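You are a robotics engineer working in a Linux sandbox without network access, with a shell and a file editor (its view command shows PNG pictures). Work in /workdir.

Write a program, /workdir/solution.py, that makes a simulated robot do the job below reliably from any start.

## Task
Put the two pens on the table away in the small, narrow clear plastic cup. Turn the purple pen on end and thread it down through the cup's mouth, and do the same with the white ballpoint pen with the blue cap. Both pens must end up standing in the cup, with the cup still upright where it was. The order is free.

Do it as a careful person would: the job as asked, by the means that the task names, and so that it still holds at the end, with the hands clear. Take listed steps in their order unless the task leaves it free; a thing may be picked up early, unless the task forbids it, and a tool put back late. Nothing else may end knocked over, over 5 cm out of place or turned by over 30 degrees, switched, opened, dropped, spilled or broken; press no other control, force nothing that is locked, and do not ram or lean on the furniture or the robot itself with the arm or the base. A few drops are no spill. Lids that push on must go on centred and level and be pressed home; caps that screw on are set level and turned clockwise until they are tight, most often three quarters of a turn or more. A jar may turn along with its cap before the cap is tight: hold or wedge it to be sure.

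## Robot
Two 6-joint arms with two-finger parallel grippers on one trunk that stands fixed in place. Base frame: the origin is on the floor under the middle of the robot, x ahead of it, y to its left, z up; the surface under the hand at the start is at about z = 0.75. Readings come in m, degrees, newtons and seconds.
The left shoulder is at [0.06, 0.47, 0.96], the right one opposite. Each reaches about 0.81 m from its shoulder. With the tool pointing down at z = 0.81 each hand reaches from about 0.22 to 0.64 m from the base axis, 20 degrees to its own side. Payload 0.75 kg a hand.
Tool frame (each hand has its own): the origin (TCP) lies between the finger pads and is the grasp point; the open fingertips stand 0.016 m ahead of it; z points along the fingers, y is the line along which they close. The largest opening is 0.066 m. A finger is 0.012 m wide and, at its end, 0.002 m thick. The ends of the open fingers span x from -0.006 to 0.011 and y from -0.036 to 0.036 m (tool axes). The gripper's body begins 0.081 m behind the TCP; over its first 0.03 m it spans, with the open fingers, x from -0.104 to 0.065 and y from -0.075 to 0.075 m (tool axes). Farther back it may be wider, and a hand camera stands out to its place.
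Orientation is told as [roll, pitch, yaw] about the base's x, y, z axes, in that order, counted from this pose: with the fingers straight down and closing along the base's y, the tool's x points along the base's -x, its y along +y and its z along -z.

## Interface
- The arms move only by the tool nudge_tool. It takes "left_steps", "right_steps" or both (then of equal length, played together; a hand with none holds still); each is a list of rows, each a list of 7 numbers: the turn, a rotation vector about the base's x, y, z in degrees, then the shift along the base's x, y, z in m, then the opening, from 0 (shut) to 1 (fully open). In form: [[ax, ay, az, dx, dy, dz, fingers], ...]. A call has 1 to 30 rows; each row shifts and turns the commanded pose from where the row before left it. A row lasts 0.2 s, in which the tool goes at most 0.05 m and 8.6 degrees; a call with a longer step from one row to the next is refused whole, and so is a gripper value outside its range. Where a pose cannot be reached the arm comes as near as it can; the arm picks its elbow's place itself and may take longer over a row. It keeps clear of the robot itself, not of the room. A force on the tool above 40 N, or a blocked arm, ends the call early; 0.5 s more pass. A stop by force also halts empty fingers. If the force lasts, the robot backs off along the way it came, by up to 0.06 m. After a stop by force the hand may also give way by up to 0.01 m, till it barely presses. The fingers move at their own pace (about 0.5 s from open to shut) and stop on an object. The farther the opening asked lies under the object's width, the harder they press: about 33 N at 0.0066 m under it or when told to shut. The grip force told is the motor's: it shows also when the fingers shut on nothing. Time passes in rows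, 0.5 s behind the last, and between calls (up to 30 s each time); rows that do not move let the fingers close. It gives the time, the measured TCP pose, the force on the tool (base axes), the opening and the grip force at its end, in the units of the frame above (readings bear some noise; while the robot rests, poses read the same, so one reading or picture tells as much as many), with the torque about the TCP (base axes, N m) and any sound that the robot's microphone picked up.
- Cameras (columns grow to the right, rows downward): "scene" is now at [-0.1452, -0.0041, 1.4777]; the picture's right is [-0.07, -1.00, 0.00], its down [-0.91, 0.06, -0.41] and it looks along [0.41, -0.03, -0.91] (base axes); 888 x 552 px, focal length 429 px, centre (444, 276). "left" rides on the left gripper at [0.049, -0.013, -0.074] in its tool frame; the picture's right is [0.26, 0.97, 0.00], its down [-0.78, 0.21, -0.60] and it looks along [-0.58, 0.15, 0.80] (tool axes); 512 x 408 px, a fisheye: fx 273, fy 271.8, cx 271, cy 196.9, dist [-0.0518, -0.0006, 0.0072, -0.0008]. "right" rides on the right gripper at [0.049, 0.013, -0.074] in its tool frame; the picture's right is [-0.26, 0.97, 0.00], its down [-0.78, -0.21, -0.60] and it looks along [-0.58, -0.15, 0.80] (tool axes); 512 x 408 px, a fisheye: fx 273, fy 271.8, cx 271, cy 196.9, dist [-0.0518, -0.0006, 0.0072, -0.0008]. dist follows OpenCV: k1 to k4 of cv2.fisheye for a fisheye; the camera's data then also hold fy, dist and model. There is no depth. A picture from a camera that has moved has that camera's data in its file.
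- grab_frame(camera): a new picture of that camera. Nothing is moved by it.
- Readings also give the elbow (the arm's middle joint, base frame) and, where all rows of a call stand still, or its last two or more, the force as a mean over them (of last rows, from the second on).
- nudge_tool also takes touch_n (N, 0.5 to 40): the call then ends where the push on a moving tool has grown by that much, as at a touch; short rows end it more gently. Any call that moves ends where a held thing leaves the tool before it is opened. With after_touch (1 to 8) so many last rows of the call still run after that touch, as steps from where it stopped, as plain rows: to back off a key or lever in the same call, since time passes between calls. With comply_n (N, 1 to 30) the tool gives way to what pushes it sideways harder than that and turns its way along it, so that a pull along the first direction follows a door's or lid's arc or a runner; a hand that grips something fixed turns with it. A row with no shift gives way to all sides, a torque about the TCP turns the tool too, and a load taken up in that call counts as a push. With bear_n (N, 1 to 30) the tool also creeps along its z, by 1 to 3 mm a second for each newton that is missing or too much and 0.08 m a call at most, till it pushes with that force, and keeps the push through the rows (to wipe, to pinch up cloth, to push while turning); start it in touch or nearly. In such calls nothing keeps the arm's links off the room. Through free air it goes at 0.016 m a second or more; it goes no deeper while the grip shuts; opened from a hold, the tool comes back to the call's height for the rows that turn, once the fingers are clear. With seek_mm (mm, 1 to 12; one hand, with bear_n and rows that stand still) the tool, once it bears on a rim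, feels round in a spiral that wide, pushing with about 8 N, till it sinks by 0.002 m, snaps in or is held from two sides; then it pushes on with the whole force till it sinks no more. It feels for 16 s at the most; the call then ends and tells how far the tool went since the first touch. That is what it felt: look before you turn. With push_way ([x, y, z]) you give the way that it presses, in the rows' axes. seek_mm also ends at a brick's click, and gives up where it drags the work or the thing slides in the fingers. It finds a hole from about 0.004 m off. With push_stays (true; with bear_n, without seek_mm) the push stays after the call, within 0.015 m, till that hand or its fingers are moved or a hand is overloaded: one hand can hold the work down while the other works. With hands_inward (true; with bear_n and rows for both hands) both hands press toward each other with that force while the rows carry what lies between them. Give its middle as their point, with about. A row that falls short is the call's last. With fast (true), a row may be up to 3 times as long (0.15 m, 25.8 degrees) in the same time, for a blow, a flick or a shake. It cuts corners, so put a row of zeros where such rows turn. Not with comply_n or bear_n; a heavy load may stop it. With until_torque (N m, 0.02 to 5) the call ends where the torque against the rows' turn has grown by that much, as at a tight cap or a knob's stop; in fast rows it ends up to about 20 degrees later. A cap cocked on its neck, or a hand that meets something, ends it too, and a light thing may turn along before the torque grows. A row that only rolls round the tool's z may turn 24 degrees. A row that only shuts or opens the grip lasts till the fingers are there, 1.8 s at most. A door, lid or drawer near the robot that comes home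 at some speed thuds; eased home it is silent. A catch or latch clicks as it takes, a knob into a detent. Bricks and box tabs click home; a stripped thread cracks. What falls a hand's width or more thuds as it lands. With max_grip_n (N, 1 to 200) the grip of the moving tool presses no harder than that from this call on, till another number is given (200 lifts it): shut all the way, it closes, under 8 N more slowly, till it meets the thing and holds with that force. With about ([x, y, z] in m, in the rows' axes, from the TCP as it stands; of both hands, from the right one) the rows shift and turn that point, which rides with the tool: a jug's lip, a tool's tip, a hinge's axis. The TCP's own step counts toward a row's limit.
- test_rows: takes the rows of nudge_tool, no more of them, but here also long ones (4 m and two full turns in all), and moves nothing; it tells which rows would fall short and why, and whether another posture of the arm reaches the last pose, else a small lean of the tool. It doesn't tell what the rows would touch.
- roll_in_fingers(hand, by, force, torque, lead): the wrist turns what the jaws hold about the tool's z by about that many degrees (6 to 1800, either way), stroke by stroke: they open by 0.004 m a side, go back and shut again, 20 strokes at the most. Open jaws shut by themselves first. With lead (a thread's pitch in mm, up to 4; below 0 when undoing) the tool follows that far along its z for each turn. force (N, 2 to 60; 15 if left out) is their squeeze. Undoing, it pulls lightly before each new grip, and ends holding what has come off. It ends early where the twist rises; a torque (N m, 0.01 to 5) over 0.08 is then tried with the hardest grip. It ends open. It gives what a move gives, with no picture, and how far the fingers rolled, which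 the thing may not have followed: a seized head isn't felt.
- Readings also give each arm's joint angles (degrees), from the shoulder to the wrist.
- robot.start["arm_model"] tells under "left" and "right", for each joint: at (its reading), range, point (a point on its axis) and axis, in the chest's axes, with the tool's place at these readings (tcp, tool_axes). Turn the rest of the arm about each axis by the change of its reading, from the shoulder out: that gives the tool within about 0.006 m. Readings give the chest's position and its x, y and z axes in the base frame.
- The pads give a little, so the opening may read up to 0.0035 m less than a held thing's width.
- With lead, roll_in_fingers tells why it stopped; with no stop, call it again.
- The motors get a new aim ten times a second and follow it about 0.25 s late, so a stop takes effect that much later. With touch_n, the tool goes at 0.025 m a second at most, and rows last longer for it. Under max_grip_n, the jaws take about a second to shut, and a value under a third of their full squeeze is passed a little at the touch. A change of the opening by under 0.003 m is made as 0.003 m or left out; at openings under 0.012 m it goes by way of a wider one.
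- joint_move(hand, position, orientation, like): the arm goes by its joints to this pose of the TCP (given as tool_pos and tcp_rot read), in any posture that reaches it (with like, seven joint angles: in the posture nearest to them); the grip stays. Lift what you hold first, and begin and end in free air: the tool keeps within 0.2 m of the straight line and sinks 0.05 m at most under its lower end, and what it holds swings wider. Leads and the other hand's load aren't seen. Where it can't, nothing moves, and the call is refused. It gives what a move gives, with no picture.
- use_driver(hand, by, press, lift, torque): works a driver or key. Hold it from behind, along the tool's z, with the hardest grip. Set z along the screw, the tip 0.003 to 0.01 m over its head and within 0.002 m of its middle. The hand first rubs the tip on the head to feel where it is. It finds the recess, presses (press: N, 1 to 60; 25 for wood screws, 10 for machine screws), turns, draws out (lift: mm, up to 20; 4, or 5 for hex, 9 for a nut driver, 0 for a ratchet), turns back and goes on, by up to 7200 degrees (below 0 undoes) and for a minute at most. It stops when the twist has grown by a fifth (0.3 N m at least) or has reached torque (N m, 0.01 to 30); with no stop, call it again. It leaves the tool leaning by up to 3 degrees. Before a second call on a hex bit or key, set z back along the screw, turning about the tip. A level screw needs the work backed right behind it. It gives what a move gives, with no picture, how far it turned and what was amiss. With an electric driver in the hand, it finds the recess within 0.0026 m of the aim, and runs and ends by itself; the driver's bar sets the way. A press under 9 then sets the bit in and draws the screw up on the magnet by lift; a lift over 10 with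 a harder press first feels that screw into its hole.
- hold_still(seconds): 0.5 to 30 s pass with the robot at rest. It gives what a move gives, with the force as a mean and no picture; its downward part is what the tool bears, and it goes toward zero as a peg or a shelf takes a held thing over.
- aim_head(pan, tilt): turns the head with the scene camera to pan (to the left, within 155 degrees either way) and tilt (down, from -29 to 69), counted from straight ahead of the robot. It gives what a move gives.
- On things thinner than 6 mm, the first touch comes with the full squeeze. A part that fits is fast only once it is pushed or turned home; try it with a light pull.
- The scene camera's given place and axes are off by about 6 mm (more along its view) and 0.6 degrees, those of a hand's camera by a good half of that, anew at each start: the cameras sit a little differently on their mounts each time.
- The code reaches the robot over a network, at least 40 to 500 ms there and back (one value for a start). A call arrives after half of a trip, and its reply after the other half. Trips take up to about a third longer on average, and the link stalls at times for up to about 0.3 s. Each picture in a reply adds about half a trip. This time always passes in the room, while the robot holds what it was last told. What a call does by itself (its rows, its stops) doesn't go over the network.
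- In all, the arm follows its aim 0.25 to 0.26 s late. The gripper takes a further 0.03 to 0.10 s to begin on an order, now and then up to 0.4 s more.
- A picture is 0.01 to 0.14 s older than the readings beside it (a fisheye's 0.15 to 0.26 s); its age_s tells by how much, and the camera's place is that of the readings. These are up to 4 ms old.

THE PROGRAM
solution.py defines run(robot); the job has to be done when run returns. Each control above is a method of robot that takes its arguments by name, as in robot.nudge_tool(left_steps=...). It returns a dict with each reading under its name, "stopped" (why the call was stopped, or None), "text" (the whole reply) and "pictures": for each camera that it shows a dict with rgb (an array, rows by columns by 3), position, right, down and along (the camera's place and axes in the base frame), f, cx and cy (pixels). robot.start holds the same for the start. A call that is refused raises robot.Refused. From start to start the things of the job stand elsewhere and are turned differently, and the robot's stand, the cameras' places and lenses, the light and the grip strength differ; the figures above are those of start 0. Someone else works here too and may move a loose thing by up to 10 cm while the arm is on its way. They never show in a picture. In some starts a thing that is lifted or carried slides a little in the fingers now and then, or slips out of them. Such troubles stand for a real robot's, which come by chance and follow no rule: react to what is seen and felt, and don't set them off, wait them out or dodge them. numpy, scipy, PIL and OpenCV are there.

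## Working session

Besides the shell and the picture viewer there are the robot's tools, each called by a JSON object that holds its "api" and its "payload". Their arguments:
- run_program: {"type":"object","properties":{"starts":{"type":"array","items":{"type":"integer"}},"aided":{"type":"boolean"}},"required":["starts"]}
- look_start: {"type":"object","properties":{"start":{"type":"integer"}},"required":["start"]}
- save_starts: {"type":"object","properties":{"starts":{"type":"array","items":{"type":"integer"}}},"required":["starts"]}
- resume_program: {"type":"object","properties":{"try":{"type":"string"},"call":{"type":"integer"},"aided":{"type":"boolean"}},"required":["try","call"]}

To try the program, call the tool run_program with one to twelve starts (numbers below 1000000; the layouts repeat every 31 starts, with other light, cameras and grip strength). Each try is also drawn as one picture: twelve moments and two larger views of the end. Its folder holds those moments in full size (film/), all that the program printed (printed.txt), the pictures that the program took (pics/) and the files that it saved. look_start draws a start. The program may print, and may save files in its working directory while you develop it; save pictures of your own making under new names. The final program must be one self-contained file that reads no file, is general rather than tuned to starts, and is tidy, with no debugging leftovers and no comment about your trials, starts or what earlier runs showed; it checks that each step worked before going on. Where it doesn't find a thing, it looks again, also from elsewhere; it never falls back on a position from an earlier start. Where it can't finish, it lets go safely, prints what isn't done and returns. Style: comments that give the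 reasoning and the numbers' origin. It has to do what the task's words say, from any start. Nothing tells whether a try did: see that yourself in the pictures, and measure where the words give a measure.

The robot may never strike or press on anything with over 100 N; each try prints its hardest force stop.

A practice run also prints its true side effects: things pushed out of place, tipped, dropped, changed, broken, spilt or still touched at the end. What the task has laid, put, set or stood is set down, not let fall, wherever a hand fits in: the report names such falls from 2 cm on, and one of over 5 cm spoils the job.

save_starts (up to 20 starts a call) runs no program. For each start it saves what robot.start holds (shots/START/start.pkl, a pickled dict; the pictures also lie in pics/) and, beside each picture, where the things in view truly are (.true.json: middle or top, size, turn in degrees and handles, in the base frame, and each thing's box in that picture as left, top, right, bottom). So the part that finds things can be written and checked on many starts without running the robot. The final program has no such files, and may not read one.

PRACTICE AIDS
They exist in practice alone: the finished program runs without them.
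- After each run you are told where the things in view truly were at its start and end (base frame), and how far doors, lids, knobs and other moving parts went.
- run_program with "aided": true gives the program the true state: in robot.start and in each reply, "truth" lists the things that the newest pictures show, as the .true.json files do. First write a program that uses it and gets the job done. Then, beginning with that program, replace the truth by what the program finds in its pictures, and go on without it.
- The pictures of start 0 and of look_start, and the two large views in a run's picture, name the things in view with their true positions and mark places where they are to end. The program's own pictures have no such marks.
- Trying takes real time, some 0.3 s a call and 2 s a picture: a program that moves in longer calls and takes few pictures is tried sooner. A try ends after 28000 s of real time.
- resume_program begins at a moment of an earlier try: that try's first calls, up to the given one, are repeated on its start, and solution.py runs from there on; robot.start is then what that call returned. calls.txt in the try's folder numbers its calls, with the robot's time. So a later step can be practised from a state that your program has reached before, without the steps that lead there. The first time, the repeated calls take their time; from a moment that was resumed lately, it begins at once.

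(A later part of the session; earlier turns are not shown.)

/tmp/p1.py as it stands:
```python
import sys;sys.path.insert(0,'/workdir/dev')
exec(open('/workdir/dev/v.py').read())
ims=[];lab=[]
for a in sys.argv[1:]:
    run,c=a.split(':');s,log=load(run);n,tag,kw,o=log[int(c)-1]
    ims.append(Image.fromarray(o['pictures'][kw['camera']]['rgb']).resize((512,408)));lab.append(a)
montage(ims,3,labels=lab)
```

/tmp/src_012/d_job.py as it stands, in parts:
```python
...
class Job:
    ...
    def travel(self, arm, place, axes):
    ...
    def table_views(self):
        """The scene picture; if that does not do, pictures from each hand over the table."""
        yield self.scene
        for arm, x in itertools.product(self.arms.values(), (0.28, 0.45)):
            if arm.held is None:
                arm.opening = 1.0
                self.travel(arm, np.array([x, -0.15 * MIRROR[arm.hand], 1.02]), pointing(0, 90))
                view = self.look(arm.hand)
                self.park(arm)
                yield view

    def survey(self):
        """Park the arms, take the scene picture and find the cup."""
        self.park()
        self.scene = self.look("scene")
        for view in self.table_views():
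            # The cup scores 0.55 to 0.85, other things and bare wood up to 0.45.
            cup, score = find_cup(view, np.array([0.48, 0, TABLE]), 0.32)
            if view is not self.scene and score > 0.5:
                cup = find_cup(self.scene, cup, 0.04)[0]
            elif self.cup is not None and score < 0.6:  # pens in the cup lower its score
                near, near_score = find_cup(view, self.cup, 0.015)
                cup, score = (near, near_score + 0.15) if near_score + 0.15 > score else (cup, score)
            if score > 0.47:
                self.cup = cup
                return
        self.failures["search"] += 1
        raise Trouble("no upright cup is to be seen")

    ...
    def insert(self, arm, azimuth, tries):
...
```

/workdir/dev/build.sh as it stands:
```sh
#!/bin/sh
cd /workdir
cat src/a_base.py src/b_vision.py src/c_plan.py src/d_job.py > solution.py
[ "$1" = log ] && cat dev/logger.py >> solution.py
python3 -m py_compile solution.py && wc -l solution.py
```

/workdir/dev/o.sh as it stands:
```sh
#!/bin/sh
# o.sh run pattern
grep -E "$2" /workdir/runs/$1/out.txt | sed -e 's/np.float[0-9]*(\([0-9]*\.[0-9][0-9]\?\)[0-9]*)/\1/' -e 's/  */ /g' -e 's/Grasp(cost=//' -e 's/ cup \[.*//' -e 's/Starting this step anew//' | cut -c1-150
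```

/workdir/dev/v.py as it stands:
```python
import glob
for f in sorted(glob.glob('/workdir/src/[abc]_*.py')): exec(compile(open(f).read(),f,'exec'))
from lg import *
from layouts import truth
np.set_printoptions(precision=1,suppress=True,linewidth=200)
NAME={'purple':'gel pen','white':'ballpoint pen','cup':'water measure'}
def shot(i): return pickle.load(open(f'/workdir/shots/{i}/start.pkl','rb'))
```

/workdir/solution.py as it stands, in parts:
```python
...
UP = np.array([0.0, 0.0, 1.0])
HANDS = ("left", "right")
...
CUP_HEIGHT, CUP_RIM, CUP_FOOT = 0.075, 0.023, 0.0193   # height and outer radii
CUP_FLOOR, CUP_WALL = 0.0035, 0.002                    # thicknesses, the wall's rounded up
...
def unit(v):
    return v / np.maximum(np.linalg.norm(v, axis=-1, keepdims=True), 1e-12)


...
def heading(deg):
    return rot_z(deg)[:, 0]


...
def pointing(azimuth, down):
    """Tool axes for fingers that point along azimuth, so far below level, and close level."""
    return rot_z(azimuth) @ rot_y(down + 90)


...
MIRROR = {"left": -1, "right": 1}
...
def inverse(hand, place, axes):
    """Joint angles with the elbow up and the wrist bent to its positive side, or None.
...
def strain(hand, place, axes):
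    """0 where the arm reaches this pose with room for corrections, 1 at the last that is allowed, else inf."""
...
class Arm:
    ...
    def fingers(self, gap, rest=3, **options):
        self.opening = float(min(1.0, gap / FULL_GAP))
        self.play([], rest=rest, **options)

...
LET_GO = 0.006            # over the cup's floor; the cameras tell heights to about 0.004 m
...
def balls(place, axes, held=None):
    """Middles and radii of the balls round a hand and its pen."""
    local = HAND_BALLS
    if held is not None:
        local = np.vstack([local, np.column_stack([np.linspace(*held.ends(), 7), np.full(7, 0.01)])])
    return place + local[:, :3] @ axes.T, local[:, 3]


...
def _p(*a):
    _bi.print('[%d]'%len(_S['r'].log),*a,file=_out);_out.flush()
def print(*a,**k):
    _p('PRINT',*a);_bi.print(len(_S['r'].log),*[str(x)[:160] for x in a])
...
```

```bash
cd /workdir && for r in 6 9 13; do echo == $r; dev/o.sh 014_start$r "TEST|pick|PRINT|hand find|\] cup|gap|hover" | cut -c1-125; done
```

```text
== 6
[4] cup 0.82 [591.8 -7.4] 0.32
[4] TEST cup blind
[7] cup 0.47 [212.7 126.4] 0.32
[10] cup 0.33 [434.9 139.6] 0.32
[13] cup 0.40 [ 207.4 -118.1] 0.32
[16] cup 0.28 [ 428.2 -135.4] 0.32
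[16] PRINT : no upright cup is to be seen
[17] cup 0.81 [591.4 -7.4] 0.32
[17] TEST stale pen
[17] pick white [315.4 -22.2] 0.67, hand='right', end=1, slant=10)
[19] cup 0.33 [591.6 -8.1] 0.14
[20] hover white d [-0. -0. -0.] turn 0.0 []
[20] PRINT : the white pen is not seen where it lay
[24] cup 0.82 [591.6 -7.5] 0.32
[24] pick white [353.2 24.4] 1.26, hand='left', end=-1, slant=10)
[27] cup 0.81 [591.6 -7.4] 0.14
[28] hover white d [-1.6 10.2 -0. ] turn -5.2 [[48, 60]]
[31] hover white d [-3.6 -2.4 0. ] turn -0.4 [[48, 42]]
[43] PRINT : left arm: the pen has slipped out
[48] cup 0.82 [591.6 -7.5] 0.32
[48] pick white [343.2 31.9] 0.75, hand='right', end=1, slant=10)
[50] cup 0.27 [528.1 5.1] 0.14
[51] hover white d [-4.7 9.9 0. ] turn 1.8 [[0, 90]]
[54] hover white d [-0.4 -1.2 0. ] turn 0.1 [[0, 90]]
[70] gap 0.0091
[70] TEST lay down
[72] cup 0.81 [591.6 -7.5] 0.32
[88] cup 0.81 [591.5 -7.5] 0.32
[88] pick white [388.9 29.6] 0.94, hand='left', end=-1, slant=10)
[90] cup 0.81 [591.5 -7.3] 0.14
[91] hover white d [-4. 14.2 0. ] turn -5.5 [[48, 78]]
[94] hover white d [-3.6 -0.8 0. ] turn -0.2 [[48, 36]]
[107] gap 0.0091
[107] TEST stale cup
[110] cup 0.82 [592. -7.2] 0.14
[112] cup 0.81 [591.7 -7.5] 0.14
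[117] see_held white tip [-13.8 11.8 182.9] lean [4. 5.4] dtip [ 1.2 -13.3 5. ] [[48, 90], [51, 87]] ERR [2.2 1.6 1.9]
[122] see_held white tip [ -6.7 10.7 125.7] lean [1.8 1.9] dtip [-0.2 0. -1.8] [[48, 45], [48, 81]] ERR [1.6 1.2 1.1]
[125] see_held white tip [ 0.4 1. 92.7] lean [2.1 1.9] dtip [-0.4 -0.4 -0.9] [[48, 39], [48, 87]] ERR [2. 0.4 1.1]
[131] thread white tip [ 0. 0.1 58.6] lean [1.6 1.6] dtip [ 1. 0.5 -2.1] [[51, 69], [48, 87]] ERR [ 1.1 0.2 -1. ]
[143] find_standing white tip [6.8 9.3 3.5] lean [ 0.5 -0.1] dtip [ 6.8 9.3 -0. ] [[51, 60], [54, 87]] ERR [ 1.5 0.2 -0. ]
[143] find_standing white tip [12.7 15.6 3.5] lean [-5.5 -6.4] dtip [12.7 15.6 -0. ] [[0, 45], [0, 96]] ERR [-0.2 -1.3 -0.8]
[145] cup 0.78 [591.1 -7.4] 0.32
[145] TEST scene blind
[148] hand find purple None
[151] hand find purple [463.4 -71.1]
[151] pick purple [463.4 -71.1] 0.75, hand='right', end=1, slant=10)
[153] cup 0.39 [591.3 -7.4] 0.14
[154] hover purple d [12.7 -7.7 0. ] turn 6.6 [[93]]
[156] hover purple d [-1.8 -2.8 -0. ] turn 0.1 [[93]]
[168] gap 0.0153
[170] cup 0.78 [591.3 -7.3] 0.14
[174] find_standing white tip [6. 8.9 3.5] lean [0. 0.1] dtip [6. 8.9 0. ] [[54, 81], [54, 87]] ERR [ 0. -0. -0.]
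[174] find_standing white tip [-10.8 17.3 3.5] lean [15.1 -8. ] dtip [-10.8 17.3 -0. ] [[0, 45], [0, 84]] ERR [ 1.6 -1.4 -3. 
[177] see_held purple tip [-27.1 -31.1 181. ] lean [ 1.6 -3.2] dtip [-8.3 -4.2 -2.7] [[132], [135]] ERR [-2.1 0.9 1.4]
[182] see_held purple tip [ -6.8 -14.4 130. ] lean [ 0.1 -2.7] dtip [1.6 0.1 1.4] [[132], [135]] ERR [-0.7 0.2 2.5]
[186] see_held purple tip [-4.1 -3.9 89.6] lean [ 0.8 -2.9] dtip [-0.6 0.5 -1. ] [[135], [135]] ERR [-0.1 0.4 1. ]
[192] thread purple tip [-1.9 -2.7 59.8] lean [-0.6 -2.8] dtip [1.5 0.1 0.6] [[135], [141]] ERR [-0.7 0.7 1.2]
[204] find_standing white tip [ 4.2 12.8 3.5] lean [-0.2 -0.6] dtip [ 4.2 12.8 0. ] [[51, 78], [51, 87]] ERR [-2. 3.1 -0. ]
[204] find_standing white tip [ 0. -0. 3.5] lean [-0. -0.] dtip [ 0. -0. -0.] [] ERR [-6. -9. -0.]
[204] find_standing purple tip [-1.5 -1.3 3.5] lean [0. 0.3] dtip [-1.5 -1.3 0. ] [[141], [147]] ERR [-0.5 1. -0. ]
[207] PRINT The purple pen stands in the cup.
[207] PRINT The white pen stands in the cup.
== 9
[4] cup 0.79 [569. 31.] 0.32
[4] TEST cup blind
[7] cup 0.45 [541. -23.] 0.32
[10] cup 0.65 [378.5 140.6] 0.32
[10] cup 0.09 [413.3 182.4] 0.04
[10] TEST stale pen
[10] pick purple [ 503.2 -245.2] 0.94, hand='right', end=-1, slant=18)
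[12] cup 0.23 [488.4 283.6] 0.14
[13] hover purple d [-0. 0. 0.] turn 0.0 []
[13] PRINT : the purple pen is not seen where it lay
[17] cup 0.79 [568.8 31. ] 0.32
[17] pick white [417.1 243.7] 0.04, hand='left', end=1, slant=10)
[19] cup 0.78 [568.9 31.1] 0.14
[20] hover white d [16.7 -1.1 0. ] turn -2.3 [[42, 87]]
[23] hover white d [-1.7 -3.1 0. ] turn -0.2 [[0, 90]]
[38] gap 0.0091
[38] TEST lay down
[40] cup 0.79 [568.9 31.1] 0.32
[55] cup 0.79 [568.7 30.8] 0.32
[55] pick white [490.6 132.4] 0.04, hand='left', end=1, slant=10)
[57] cup 0.77 [569. 31.] 0.14
[58] hover white d [18.1 -8.2 0. ] turn -2.5 [[0, 90]]
[61] hover white d [-3.5 -2.3 0. ] turn -0.4 [[0, 90]]
[74] gap 0.0091
[74] TEST stale cup
[76] cup 0.77 [568.8 31. ] 0.14
[78] cup 0.77 [568.8 31. ] 0.14
[83] see_held white tip [-22.4 38.3 195.2] lean [4. 1.9] dtip [-9.7 8.6 15.4] [[48, 87], [45, 78]] ERR [-3.4 -2.2 3.4]
[88] see_held white tip [ 0.7 12.7 127.2] lean [-2.8 0.7] dtip [ 6.4 2.2 -0.7] [[48, 72], [45, 78]] ERR [-3.9 -2.4 3.6]
[91] see_held white tip [ 0.2 0. 92.7] lean [1.5 2.7] dtip [ 0.6 -0.3 0.1] [[45, 33], [45, 81]] ERR [-3. -1.5 3.1]
[97] thread white tip [ 1.9 -0.7 59.2] lean [1.3 2.5] dtip [ 0.9 0.4 -0.2] [[45, 54], [45, 81]] ERR [-2.5 -1.4 2.6]
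[109] find_standing white tip [-9.9 6.6 3.5] lean [11.7 1.1] dtip [-9.9 6.6 0. ] [[0, 63], [0, 45]] ERR [-1.4 -0.1 -1.5]
[109] find_standing white tip [7.1 8.8 3.5] lean [-1.2 -0.4] dtip [7.1 8.8 0. ] [[45, 90], [0, 96]] ERR [-0.5 0.2 -0. ]
[111] cup 0.79 [568.6 30.9] 0.32
[111] TEST scene blind
[114] hand find purple None
[117] hand find purple [ 569.1 -201.7]
[117] pick purple [ 569.1 -201.7] 1.46, hand='right', end=1, slant=10)
[119] cup 0.79 [568.6 31. ] 0.14
[120] hover purple d [-6.4 -4.8 0. ] turn 2.4 [[108]]
[123] hover purple d [-0.3 1.8 0. ] turn 0.1 [[87]]
[138] gap 0.0156
[140] cup 0.79 [568.7 31. ] 0.14
[144] find_standing white tip [ 3.8 10.9 3.5] lean [ 2.4 -2.2] dtip [ 3.8 10.9 0. ] [[0, 42], [0, 60]] ERR [ 0.8 0.2 -0.1]
[144] find_standing white tip [6. 8.2 3.5] lean [ 0.4 -0.1] dtip [6. 8.2 0. ] [[0, 93], [0, 96]] ERR [ 0.5 0.1 -0. ]
[147] see_held purple tip [-34.5 -27.4 180.7] lean [ 2.4 -3.4] dtip [-12.5 0.9 1.5] [[132], [129]] ERR [ 1.5 -1.7 2. ]
[151] see_held purple tip [-11.3 -14.5 126.1] lean [ 0.1 -2.4] dtip [-0.1 -0. -1.3] [[129], [135]] ERR [ 1.9 -1.5 -0.4]
[154] see_held purple tip [-4.1 -4.4 92.6] lean [ 0.4 -2.7] dtip [-1. 0.5 -0.1] [[132], [135]] ERR [ 1.5 -0.9 -1. ]
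[160] thread purple tip [-3. -4.4 58.8] lean [ 0.4 -2.6] dtip [ 0.4 0.3 -0.6] [[135], [135]] ERR [ 0.6 -0.6 -0.8]
[172] find_standing white tip [-0. 0. 3.5] lean [ 0. -0.] dtip [-0. 0. 0.] [] ERR [-6. -8. 0.]
[172] find_standing white tip [6.3 9.3 3.5] lean [ 0.4 -0.1] dtip [6.3 9.3 0. ] [[0, 93], [0, 36]] ERR [ 0.9 1.1 -0. ]
[172] find_standing purple tip [-2.8 -1.5 3.5] lean [ 0.8 -0.5] dtip [-2.8 -1.5 0. ] [[132], [147]] ERR [ 0.2 0.8 -0. ]
[175] PRINT The purple pen stands in the cup.
[175] PRINT The white pen stands in the cup.
== 13
[4] cup 0.85 [528.8 -54.8] 0.32
[4] TEST cup blind
[7] cup 0.57 [202.2 141. ] 0.32
[7] cup 0.02 [240.8 171.2] 0.04
[7] TEST stale pen
[7] pick white [461.3 63.9] 1.62, hand='left', end=1, slant=28)
[9] cup 0.26 [384. 117.9] 0.14
[10] hover white d [-0. -0. 0.] turn -0.0 []
[10] PRINT : the white pen is not seen where it lay
[14] cup 0.84 [528.7 -54.8] 0.32
[14] pick white [447.5 122.3] 0.14, hand='left', end=1, slant=10)
[16] cup 0.84 [528.7 -54.8] 0.14
[17] hover white d [0.7 9.8 0. ] turn 0.5 [[0, 90]]
[20] hover white d [1.7 1. 0. ] turn 0.3 [[0, 90]]
[34] PRINT : left arm: the pen has slipped out
[38] cup 0.84 [528.8 -54.8] 0.32
[38] pick white [436.5 120. ] 0.14, hand='left', end=1, slant=10)
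[40] cup 0.84 [528.7 -54.8] 0.14
[41] hover white d [ 0.3 10.4 0. ] turn 0.5 [[0, 90]]
[44] hover white d [2.1 0.7 0. ] turn 0.3 [[0, 90]]
[60] gap 0.0092
[60] TEST lay down
[62] cup 0.84 [528.7 -54.8] 0.32
[81] cup 0.85 [528.9 -54.8] 0.32
[81] pick white [417.3 73.3] 1.14, hand='right', end=-1, slant=18)
[83] cup 0.37 [ 526.8 -134.9] 0.14
[84] hover white d [ 0.1 -4.8 0. ] turn 5.1 [[48, 84]]
[87] hover white d [-0.7 1.2 0. ] turn 0.1 [[48, 45]]
[104] gap 0.0087
[104] TEST stale cup
[107] cup 0.85 [528.9 -54.8] 0.14
[109] cup 0.84 [528.7 -54.8] 0.14
[114] see_held white tip [-18.6 -27.3 183.2] lean [ 2.4 -3.1] dtip [-6.5 1.5 6.1] [[48, 72], [51, 87]] ERR [ 0.5 -0.2 5.5]
[119] see_held white tip [ -6.3 -10.1 126. ] lean [2.9 1.5] dtip [-2.8 -0.5 -2.9] [[48, 87], [51, 87]] ERR [ 1.3 -0.1 3.4]
[123] see_held white tip [-2.2 -2.1 85.5] lean [1.4 2.4] dtip [-0.4 -1. -2.5] [[48, 87], [48, 87]] ERR [ 1.7 -0.1 2. ]
[126] see_held white tip [ 1.8 -0. 92.6] lean [0.9 2.7] dtip [ 0.5 -1. -0.5] [[51, 87], [48, 87]] ERR [ 1.9 -0.6 2. ]
[132] thread white tip [-0.2 -1.6 59.4] lean [0. 3.1] dtip [-0.5 -1.4 -1.5] [[45, 87], [42, 87]] ERR [ 1.9 -0.7 1.8]
[144] find_standing white tip [1.1 8.7 3.5] lean [1. 0.3] dtip [1.1 8.7 0. ] [[51, 72], [54, 87]] ERR [ 1.4 -0.9 -0. ]
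[144] find_standing white tip [-6.1 17.6 3.5] lean [ 7. -7.2] dtip [-6.1 17.6 -0. ] [[0, 42], [0, 87]] ERR [ 1.6 -1.4 -1.1]
[146] cup 0.81 [527.2 -54.3] 0.32
[146] TEST scene blind
[149] hand find purple [332.8 -43.4]
[149] pick purple [332.8 -43.4] 0.70, hand='right', end=-1, slant=10)
[151] cup 0.47 [527.3 -54.4] 0.14
[152] hover purple d [ 14. -13.2 0. ] turn 4.6 [[120]]
[155] hover purple d [0.6 1. 0. ] turn -0.1 [[90]]
[170] gap 0.0156
[172] cup 0.81 [527.1 -54.3] 0.14
[176] find_standing white tip [2.8 8.1 3.5] lean [0.6 0.3] dtip [ 2.8 8.1 -0. ] [[51, 75], [54, 87]] ERR [ 2.6 -1.5 -0. ]
[176] find_standing white tip [-2.4 16.2 3.5] lean [ 4.8 -6.6] dtip [-2.4 16.2 -0. ] [[0, 42], [0, 93]] ERR [ 2.7 -2. -0.7]
[179] see_held purple tip [-28.2 -40.4 180.3] lean [ 3.6 -3.2] dtip [-16. -5.3 2. ] [[141], [141]] ERR [-1.7 -0.4 3.6]
[183] see_held purple tip [ -5.8 -18.5 126.7] lean [ 0.9 -2.1] dtip [ 0.7 -0.7 -2.1] [[141], [141]] ERR [ 0.3 -0.2 1.1]
[186] see_held purple tip [-2.2 -7.6 90.5] lean [ 1. -2.] dtip [-0.3 -0. -1.8] [[141], [147]] ERR [ 1. -1.1 1. ]
[192] thread purple tip [-2. -6.7 58. ] lean [ 0.6 -1.3] dtip [-0.2 -0.6 -1.9] [[138], [147]] ERR [ 0.7 -0.3 -0.5]
[204] find_standing white tip [-0.6 11.9 3.5] lean [ 2.3 -1.5] dtip [-0.6 11.9 -0. ] [[51, 84], [51, 87]] ERR [ 1.3 -0.1 -0.1
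[204] find_standing white tip [0. 0. 3.5] lean [-0. 0.] dtip [0. 0. 0.] [] ERR [ -1. -10. 0.]
[204] find_standing purple tip [-2.7 -4.2 3.5] lean [0. 0.3] dtip [-2.7 -4.2 0. ] [[132], [144]] ERR [-0.7 -0.9 -0. ]
[207] PRINT The purple pen stands in the cup.
[207] PRINT The white pen stands in the cup.
```

```bash
cd /workdir && grep -n grab runs/014_start6/calls.txt | head -6; python3 /tmp/p1.py 014_start6:6 014_start6:9 014_start6:12 014_start6:15 014_start9:9 014_start13:6 && echo drawn
```

```text
4:4 10.4 s grab_frame
6:6 16.8 s grab_frame
9:9 27.1 s grab_frame
12:12 37.6 s grab_frame
15:15 48.1 s grab_frame
17:17 54.6 s grab_frame
drawn
```

View /workdir/pics/a.png

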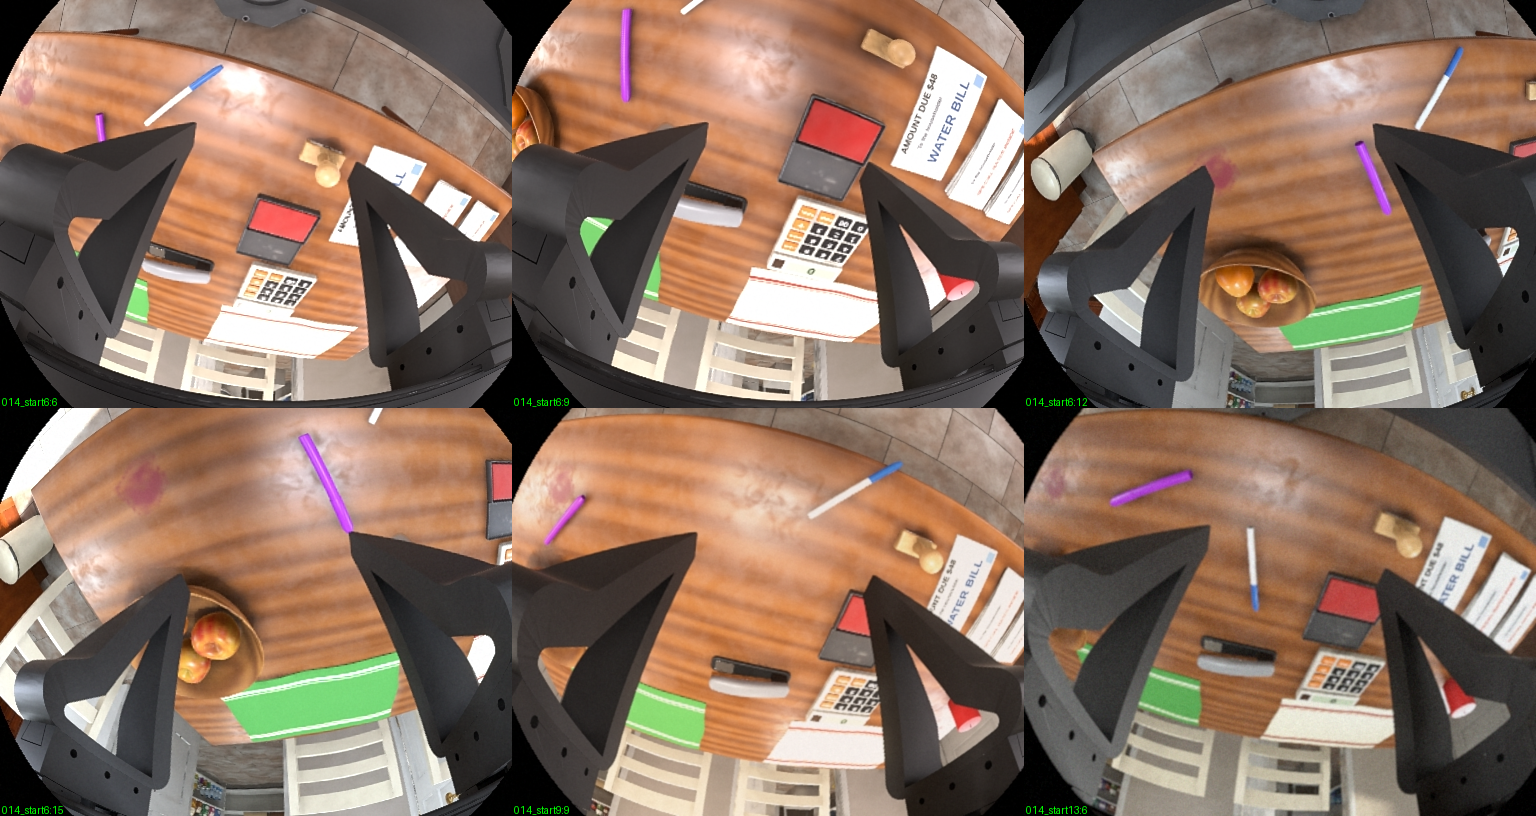

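```bash
cd /workdir && python3 - <<'E'
s=open('src/d_job.py').read()
s=s.replace('''        """The scene picture; if that does not do, pictures from each hand over the table."""
        yield self.scene
        for arm, x in itertools.product(self.arms.values(), (0.28, 0.45)):
            if arm.held is None:
                arm.opening = 1.0
                self.travel(arm, np.array([x, -0.15 * MIRROR[arm.hand], 1.02]), pointing(0, 90))
''','''        """The scene picture; if that does not do, pictures from each hand over the table.

        Tipped 65 degrees down, a hand's camera sees the table from 0.03 to 0.35 m ahead clear of the fingers."""
        yield self.scene
        for x, arm in itertools.product((0.35, 0.25), self.arms.values()):
            if arm.held is None:
                arm.opening, side = 1.0, MIRROR[arm.hand]
                self.travel(arm, np.array([x, -0.15 * side, 1.02]), pointing(25 * side, 65))
''')
s=s.replace('''            if view is not self.scene and score > 0.5:
                cup = find_cup(self.scene, cup, 0.04)[0]
''','''            if view is not self.scene:  # the lamp's glare can pass for a cup here, so the scene picture has to agree
                cup, scene_score = find_cup(self.scene, cup, 0.04)
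                score = (score + scene_score) / 2
''')
open('src/d_job.py','w').write(s)
E
cat > /tmp/t.py <<'E'
import sys;sys.path.insert(0,'/workdir/dev')
exec(open('/workdir/dev/v.py').read())
for h in HANDS:
  for x in (.35,.25):
    side=MIRROR[h];p,a=np.array([x,-.15*side,1.02]),pointing(25*side,65);print(h,x,inverse(h,p,a),strain(h,p,a),balls(p,a)[0][:,0].min())
E
python3 /tmp/t.py
cat > dev/stress_d.py <<'E'

# test only: a blind scene camera, and a first pen that falls toward the second hand
_C=collections.Counter()
_fl,_fc=find_lying,find_cup
def find_lying(view,kind,cup):
    if view.lens.get('model')!='fisheye' and _C['blind']<1 and _S['j'].seen_in:
        _C['blind']+=1;_p('TEST scene blind');return None
    o=_fl(view,kind,cup)
    if view.lens.get('model')=='fisheye': _p('hand find',kind,o and o.middle[:2]*1e3)
    return o
def find_cup(view,middle,span):
    c,s=_fc(view,middle,span)
    if _C['cupblind']==0: _C['cupblind']=1;_p('TEST cup blind');return c+[.1,0,0],.3
    return c,s
def first_stand(radius,azimuth):
    out=heading(azimuth);up=unit(UP-0.17*out);floor=(CUP_FLOOR+LET_GO)*UP+0.006*out
    return floor+up*(CUP_HEIGHT-floor[2])/up[2],floor,up
E
dev/build.sh log && cat dev/stress_d.py >> solution.py
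```

```text
left 0.35 [ 53.1   0.2 101.  -13.7  57.2  33.4] 0 0.27339555568810214
left 0.25 [ 68.3  -8.9 111.3 -19.5  60.3  50.4] 0 0.17339555568810217
right 0.35 [ 53.1   0.2 101.  -13.7  57.2  33.4] 0 0.27339555568810214
right 0.25 [ 68.3  -8.9 111.3 -19.5  60.3  50.4] 0 0.17339555568810217
1281 solution.py
```

{"api": "run_program", "payload": {"starts": [6,9,13,8,16,18], "aided": true}}

```text
start 6: the program ran to its end; ended at 247 s after 128 calls; force stops 0; side effects: none; picture: runs/015_start6/film.png
truly, at the start (base frame, m): gel pen middle [0.479, -0.088, 0.757], turned -78.0 degrees; water measure middle [0.591, 0.002, 0.788], turned -32.0 degrees; ballpoint pen middle [0.35, 0.033, 0.755], turned 51.0 degrees; PAID stamp middle [0.37, 0.25, 0.789], turned -90.0 degrees; orange middle [0.603, -0.375, 0.788]; ink pad middle [0.54, 0.24, 0.758], turned -90.0 degrees; apple middle [0.65, -0.303, 0.788], turned 90.0 degrees
truly, at the end (base frame, m): gel pen middle [0.585, 0.007, 0.826], turned 125.0 degrees; water measure middle [0.592, 0.002, 0.788], turned -33.0 degrees; ballpoint pen middle [0.589, -0.013, 0.824], turned 180.0 degrees; junk mail envelope middle [0.43, 0.52, 0.76], turned 94.0 degrees; junk mail envelope middle [0.43, 0.52, 0.756], turned 91.0 degrees; junk mail envelope middle [0.43, 0.52, 0.752], turned 88.0 degrees; water bill envelope middle [0.42, 0.38, 0.752], turned 96.0 degrees; PAID stamp middle [0.37, 0.25, 0.789], turned -90.0 degrees; junk mail envelope middle [0.43, 0.65, 0.76], turned 94.0 degrees; junk mail envelope middle [0.43, 0.65, 0.756], turned 91.0 degrees; junk mail envelope middle [0.43, 0.65, 0.752], turned 88.0 degrees; orange middle [0.603, -0.375, 0.788]; ink pad middle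 [0.54, 0.24, 0.758], turned -90.0 degrees; calculator 0 key middle [0.643, 0.343, 0.768], slid to -0.0 (shut 0.0, open 0.002); fruit bowl middle [0.65, -0.35, 0.786], turned 90.0 degrees; apple middle [0.65, -0.303, 0.788], turned 90.0 degrees
truly, parts that move: calculator 0 key slides from 0 (shut) to 2 (open) mm: -0 at the start, -0 to -0 on the way, -0 at the end; calculator 00 key slides from 0 (shut) to 2 (open) mm: -0 at the start, -0 to -0 on the way, -0 at the end; calculator 1 key slides from 0 (shut) to 2 (open) mm: -0 at the start, -0 to -0 on the way, -0 at the end; calculator TOTAL key slides from 0 (shut) to 2 (open) mm: -0 at the start, -0 to -0 on the way, -0 at the end; calculator TIMES key slides from 0 (shut) to 2 (open) mm: -0 at the start, -0 to -0 on the way, -0 at the end; stapler arm turns from 0 (shut) to 9 (open) degrees: -0 at the start, -0 to -0 on the way, -0 at the end; calculator PLUS key slides from 0 (shut) to 2 (open) mm: -0 at the start, -0 to -0 on the way, -0 at the end; calculator 3 key slides from 0 (shut) to 2 (open) mm: -0 at the start, -0 to -0 on the way, -0 at the end
128 The purple pen stands in the cup.
128 The white pen stands in the cup.

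start 9: the program ran to its end; ended at 218 s after 131 calls; force stops 0; side effects: none; picture: runs/015_start9/film.png
truly, at the start (base frame, m): gel pen middle [0.559, -0.208, 0.757], turned 40.0 degrees; water measure middle [0.579, 0.028, 0.788], turned 176.0 degrees; ballpoint pen middle [0.426, 0.24, 0.755], turned 51.0 degrees; PAID stamp middle [0.47, 0.35, 0.789], turned -90.0 degrees; ink pad middle [0.64, 0.34, 0.758], turned -90.0 degrees
truly, at the end (base frame, m): gel pen middle [0.575, 0.041, 0.827], turned -23.0 degrees; water measure middle [0.58, 0.029, 0.788], turned 175.0 degrees; ballpoint pen middle [0.586, 0.016, 0.824], turned 53.0 degrees; PAID stamp middle [0.47, 0.35, 0.789], turned -90.0 degrees; water bill envelope middle [0.52, 0.48, 0.752], turned 96.0 degrees; junk mail envelope middle [0.53, 0.62, 0.76], turned 94.0 degrees; junk mail envelope middle [0.53, 0.62, 0.756], turned 91.0 degrees; junk mail envelope middle [0.53, 0.62, 0.752], turned 88.0 degrees; ink pad middle [0.64, 0.34, 0.758], turned -90.0 degrees; junk mail envelope middle [0.53, 0.75, 0.76], turned 94.0 degrees; junk mail envelope middle [0.53, 0.75, 0.756], turned 91.0 degrees; junk mail envelope middle [0.53, 0.75, 0.752], turned 88.0 degrees
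truly, parts that move: calculator TOTAL key slides from 0 (shut) to 2 (open) mm: -0 at the start, -0 to -0 on the way, -0 at the end; stapler arm turns from 0 (shut) to 9 (open) degrees: -0 at the start, -0 to -0 on the way, -0 at the end; calculator TIMES key slides from 0 (shut) to 2 (open) mm: -0 at the start, -0 to -0 on the way, -0 at the end; calculator PLUS key slides from 0 (shut) to 2 (open) mm: -0 at the start, -0 to -0 on the way, -0 at the end; calculator 00 key slides from 0 (shut) to 2 (open) mm: -0 at the start, -0 to -0 on the way, -0 at the end; calculator 3 key slides from 0 (shut) to 2 (open) mm: -0 at the start, -0 to -0 on the way, -0 at the end; calculator MINUS key slides from 0 (shut) to 2 (open) mm: -0 at the start, -0 to -0 on the way, -0 at the end; calculator 0 key slides from 0 (shut) to 2 (open) mm: -0 at the start, -0 to -0 on the way, -0 at the end
131 The purple pen stands in the cup.
131 The white pen stands in the cup.

start 13: the program ran to its end; ended at 313 s after 196 calls; force stops 0; side effects: none; picture: runs/015_start13/film.png
truly, at the start (base frame, m): gel pen middle [0.348, -0.048, 0.757], turned -157.0 degrees; water measure middle [0.532, -0.05, 0.788], turned 48.0 degrees; ballpoint pen middle [0.45, 0.129, 0.755], turned -76.0 degrees; PAID stamp middle [0.32, 0.3, 0.789], turned -90.0 degrees; orange middle [0.553, -0.325, 0.788]; apple middle [0.6, -0.253, 0.788], turned 90.0 degrees; ink pad middle [0.49, 0.29, 0.758], turned -90.0 degrees; fruit bowl middle [0.6, -0.3, 0.786], turned 90.0 degrees; apple middle [0.641, -0.323, 0.788], turned -170.0 degrees; water bill envelope middle [0.37, 0.43, 0.752], turned 96.0 degrees; stapler arm middle [0.63, 0.132, 0.791], turned to -0.0 degrees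 (shut 0.0, open 9.0); calculator TOTAL key middle [0.593, 0.297, 0.768], slid to -0.0 (shut 0.0, open 0.002)
truly, at the end (base frame, m): gel pen middle [0.537, -0.06, 0.827], turned -175.0 degrees; water measure middle [0.532, -0.049, 0.788], turned 47.0 degrees; ballpoint pen middle [0.521, -0.058, 0.824], turned 31.0 degrees; water bill envelope middle [0.37, 0.43, 0.752], turned 96.0 degrees; junk mail envelope middle [0.38, 0.57, 0.76], turned 94.0 degrees; junk mail envelope middle [0.38, 0.57, 0.756], turned 91.0 degrees; junk mail envelope middle [0.38, 0.57, 0.752], turned 88.0 degrees; PAID stamp middle [0.32, 0.3, 0.789], turned -90.0 degrees; junk mail envelope middle [0.38, 0.7, 0.76], turned 94.0 degrees; ink pad middle [0.49, 0.29, 0.758], turned -90.0 degrees; orange middle [0.553, -0.325, 0.788]; junk mail envelope middle [0.38, 0.7, 0.756], turned 91.0 degrees; junk mail envelope middle [0.38, 0.7, 0.752], turned 88.0 degrees; calculator 0 key middle [0.593, 0.393, 0.768], slid to -0.0 (shut 0.0, open 0.002); calculator 00 key middle [0.593, 0.361, 0.768], slid to -0.0 (shut 0.0, open 0.002); calculator TIMES key middle [0.593, 0.329, 0.768], slid to -0.0 (shut 0.0, open 0.002)
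truly, parts that move: stapler arm turns from 0 (shut) to 9 (open) degrees: -0 at the start, -0 to -0 on the way, -0 at the end; calculator TOTAL key slides from 0 (shut) to 2 (open) mm: -0 at the start, -0 to -0 on the way, -0 at the end; calculator 0 key slides from 0 (shut) to 2 (open) mm: -0 at the start, -0 to -0 on the way, -0 at the end; calculator 00 key slides from 0 (shut) to 2 (open) mm: -0 at the start, -0 to -0 on the way, -0 at the end; calculator TIMES key slides from 0 (shut) to 2 (open) mm: -0 at the start, -0 to -0 on the way, -0 at the end; calculator PLUS key slides from 0 (shut) to 2 (open) mm: -0 at the start, -0 to -0 on the way, -0 at the end; calculator 3 key slides from 0 (shut) to 2 (open) mm: -0 at the start, -0 to -0 on the way, -0 at the end; calculator MINUS key slides from 0 (shut) to 2 (open) mm: -0 at the start, -0 to -0 on the way, -0 at the end
85 Starting this step anew: right arm: the pen has slipped out
110 Starting this step anew: right arm: the pen has slipped out
132 Starting this step anew: right arm: the pen has slipped out
196 The purple pen stands in the cup.
196 The white pen stands in the cup.

start 8: the program ran to its end; ended at 339 s after 179 calls; force stops 0; side effects: none; picture: runs/015_start8/film.png
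truly, at the start (base frame, m): gel pen middle [0.454, -0.129, 0.757], turned 104.0 degrees; water measure middle [0.336, 0.103, 0.788], turned -78.0 degrees; ballpoint pen middle [0.396, -0.002, 0.755], turned -67.0 degrees; PAID stamp middle [0.32, 0.3, 0.789], turned -90.0 degrees; ink pad middle [0.49, 0.29, 0.758], turned -90.0 degrees; stapler arm middle [0.63, 0.132, 0.791], turned to -0.0 degrees (shut 0.0, open 9.0); orange middle [0.553, -0.325, 0.788]; apple middle [0.6, -0.253, 0.788], turned 90.0 degrees; stapler middle [0.63, 0.13, 0.766], turned 90.0 degrees; calculator TOTAL key middle [0.593, 0.297, 0.768], slid to -0.0 (shut 0.0, open 0.002); water bill envelope middle [0.37, 0.43, 0.752], turned 96.0 degrees; fruit bowl middle [0.6, -0.3, 0.786], turned 90.0 degrees; calculator TIMES key middle [0.593, 0.329, 0.768], slid to -0.0 (shut 0.0, open 0.002); calculator PLUS key middle [0.62, 0.297, 0.768], slid to -0.0 (shut 0.0, open 0.002); calculator 00 key middle [0.593, 0.361, 0.768], slid to -0.0 (shut 0.0, open 0.002); calculator 3 key middle [0.62, 0.329, 0.768], slid to -0.0 (shut 0.0, open 0.002)
truly, at the end (base frame, m): gel pen middle [0.326, 0.103, 0.826], turned -1.0 degrees; water measure middle [0.335, 0.103, 0.788], turned -76.0 degrees; ballpoint pen middle [0.338, 0.088, 0.824], turned -123.0 degrees; water bill envelope middle [0.37, 0.43, 0.752], turned 96.0 degrees; junk mail envelope middle [0.38, 0.57, 0.76], turned 94.0 degrees; junk mail envelope middle [0.38, 0.57, 0.756], turned 91.0 degrees; junk mail envelope middle [0.38, 0.57, 0.752], turned 88.0 degrees; PAID stamp middle [0.32, 0.3, 0.789], turned -90.0 degrees; ink pad middle [0.49, 0.29, 0.758], turned -90.0 degrees; junk mail envelope middle [0.38, 0.7, 0.76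], turned 94.0 degrees; junk mail envelope middle [0.38, 0.7, 0.756], turned 91.0 degrees; orange middle [0.553, -0.325, 0.788]; junk mail envelope middle [0.38, 0.7, 0.752], turned 88.0 degrees; calculator 0 key middle [0.593, 0.393, 0.768], slid to -0.0 (shut 0.0, open 0.002); calculator 00 key middle [0.593, 0.361, 0.768], slid to -0.0 (shut 0.0, open 0.002); calculator TIMES key middle [0.593, 0.329, 0.768], slid to -0.0 (shut 0.0, open 0.002)
truly, parts that move: stapler arm turns from 0 (shut) to 9 (open) degrees: -0 at the start, -0 to -0 on the way, -0 at the end; calculator TOTAL key slides from 0 (shut) to 2 (open) mm: -0 at the start, -0 to -0 on the way, -0 at the end; calculator TIMES key slides from 0 (shut) to 2 (open) mm: -0 at the start, -0 to -0 on the way, -0 at the end; calculator PLUS key slides from 0 (shut) to 2 (open) mm: -0 at the start, -0 to -0 on the way, -0 at the end; calculator 00 key slides from 0 (shut) to 2 (open) mm: -0 at the start, -0 to -0 on the way, -0 at the end; calculator 3 key slides from 0 (shut) to 2 (open) mm: -0 at the start, -0 to -0 on the way, -0 at the end; calculator 0 key slides from 0 (shut) to 2 (open) mm: -0 at the start, -0 to -0 on the way, -0 at the end; calculator 1 key slides from 0 (shut) to 2 (open) mm: -0 at the start, -0 to -0 on the way, -0 at the end
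143 Starting this step anew: no pen is seen where a hand can take it
161 Starting this step anew: no pen is seen where a hand can take it
179 Starting this step anew: no pen is seen where a hand can take it
179 The purple pen stands in the cup.
179 Not done: the white pen is not seen in the cup.

start 16: the program ran to its end; ended at 256 s after 150 calls; force stops 0; side effects: none; picture: runs/015_start16/film.png
truly, at the start (base frame, m): gel pen middle [0.361, -0.077, 0.757], turned -53.0 degrees; water measure middle [0.585, 0.049, 0.788], turned -44.0 degrees; ballpoint pen middle [0.357, 0.165, 0.755], turned 114.0 degrees; orange middle [0.603, -0.175, 0.788]; apple middle [0.65, -0.103, 0.788], turned 90.0 degrees; fruit bowl middle [0.65, -0.15, 0.786], turned 90.0 degrees; apple middle [0.691, -0.174, 0.788], turned -170.0 degrees; PAID stamp middle [0.37, 0.45, 0.789], turned -90.0 degrees
truly, at the end (base frame, m): gel pen middle [0.583, 0.056, 0.826], turned -33.0 degrees; water measure middle [0.585, 0.049, 0.788], turned -44.0 degrees; ballpoint pen middle [0.579, 0.034, 0.826], turned 50.0 degrees; PAID stamp middle [0.37, 0.45, 0.789], turned -90.0 degrees; water bill envelope middle [0.42, 0.58, 0.752], turned 96.0 degrees; ink pad middle [0.54, 0.44, 0.758], turned -90.0 degrees; junk mail envelope middle [0.43, 0.72, 0.76], turned 94.0 degrees; junk mail envelope middle [0.43, 0.72, 0.756], turned 91.0 degrees; junk mail envelope middle [0.43, 0.72, 0.752], turned 88.0 degrees; calculator TIMES key middle [0.643, 0.479, 0.768], slid to -0.0 (shut 0.0, open 0.002); calculator TOTAL key middle [0.643, 0.447, 0.768], slid to -0.0 (shut 0.0, open 0.002); calculator 00 key middle [0.643, 0.511, 0.768], slid to -0.0 (shut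 0.0, open 0.002); calculator 0 key middle [0.643, 0.543, 0.768], slid to -0.0 (shut 0.0, open 0.002); calculator 3 key middle [0.67, 0.479, 0.768], slid to -0.0 (shut 0.0, open 0.002); calculator PLUS key middle [0.67, 0.447, 0.768], slid to -0.0 (shut 0.0, open 0.002); calculator 2 key middle [0.67, 0.511, 0.768], slid to -0.0 (shut 0.0, open 0.002)
truly, parts that move: calculator TIMES key slides from 0 (shut) to 2 (open) mm: -0 at the start, -0 to -0 on the way, -0 at the end; calculator TOTAL key slides from 0 (shut) to 2 (open) mm: -0 at the start, -0 to -0 on the way, -0 at the end; calculator 00 key slides from 0 (shut) to 2 (open) mm: -0 at the start, -0 to -0 on the way, -0 at the end; calculator 0 key slides from 0 (shut) to 2 (open) mm: -0 at the start, -0 to -0 on the way, -0 at the end; calculator 3 key slides from 0 (shut) to 2 (open) mm: -0 at the start, -0 to -0 on the way, -0 at the end; calculator PLUS key slides from 0 (shut) to 2 (open) mm: -0 at the start, -0 to -0 on the way, -0 at the end; calculator 2 key slides from 0 (shut) to 2 (open) mm: -0 at the start, -0 to -0 on the way, -0 at the end; stapler arm turns from 0 (shut) to 9 (open) degrees: -0 at the start, -0 to -0 on the way, -0 at the end
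99 Starting this step anew: right arm: out of reach
103 right arm: out of reach
150 The purple pen stands in the cup.
150 The white pen stands in the cup.

start 18: the program ran to its end; ended at 211 s after 125 calls; force stops 0; side effects: none; picture: runs/015_start18/film.png
truly, at the start (base frame, m): gel pen middle [0.392, -0.211, 0.757], turned 66.0 degrees; water measure middle [0.497, -0.019, 0.788], turned 23.0 degrees; ballpoint pen middle [0.408, 0.012, 0.755], turned 19.0 degrees; PAID stamp middle [0.37, 0.25, 0.789], turned -90.0 degrees; ink pad middle [0.54, 0.24, 0.758], turned -90.0 degrees
truly, at the end (base frame, m): gel pen middle [0.508, -0.012, 0.826], turned -31.0 degrees; water measure middle [0.497, -0.017, 0.788], turned 23.0 degrees; ballpoint pen middle [0.486, -0.026, 0.824], turned -147.0 degrees; junk mail envelope middle [0.43, 0.52, 0.76], turned 94.0 degrees; junk mail envelope middle [0.43, 0.52, 0.756], turned 91.0 degrees; junk mail envelope middle [0.43, 0.52, 0.752], turned 88.0 degrees; water bill envelope middle [0.42, 0.38, 0.752], turned 96.0 degrees; junk mail envelope middle [0.43, 0.65, 0.76], turned 94.0 degrees; PAID stamp middle [0.37, 0.25, 0.789], turned -90.0 degrees; junk mail envelope middle [0.43, 0.65, 0.756], turned 91.0 degrees; junk mail envelope middle [0.43, 0.65, 0.752], turned 88.0 degrees; orange middle [0.603, -0.375, 0.788]; ink pad middle [0.54, 0.24, 0.758], turned -90.0 degrees; fruit bowl middle [0.65, -0.35, 0.786], turned 90.0 degrees; calculator 0 key middle [0.643, 0.343, 0.768], slid to -0.0 (shut 0.0, open 0.002); apple middle [0.65, -0.303, 0.788], turned 90.0 degrees
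truly, parts that move: calculator 0 key slides from 0 (shut) to 2 (open) mm: -0 at the start, -0 to -0 on the way, -0 at the end; calculator 00 key slides from 0 (shut) to 2 (open) mm: -0 at the start, -0 to -0 on the way, -0 at the end; calculator 1 key slides from 0 (shut) to 2 (open) mm: -0 at the start, -0 to -0 on the way, -0 at the end; calculator TOTAL key slides from 0 (shut) to 2 (open) mm: -0 at the start, -0 to -0 on the way, -0 at the end; stapler arm turns from 0 (shut) to 9 (open) degrees: -0 at the start, -0 to -0 on the way, -0 at the end; calculator TIMES key slides from 0 (shut) to 2 (open) mm: -0 at the start, -0 to -0 on the way, -0 at the end; calculator PLUS key slides from 0 (shut) to 2 (open) mm: -0 at the start, -0 to -0 on the way, -0 at the end; calculator 3 key slides from 0 (shut) to 2 (open) mm: -0 at the start, -0 to -0 on the way, -0 at the end
125 The purple pen stands in the cup.
125 The white pen stands in the cup.
```

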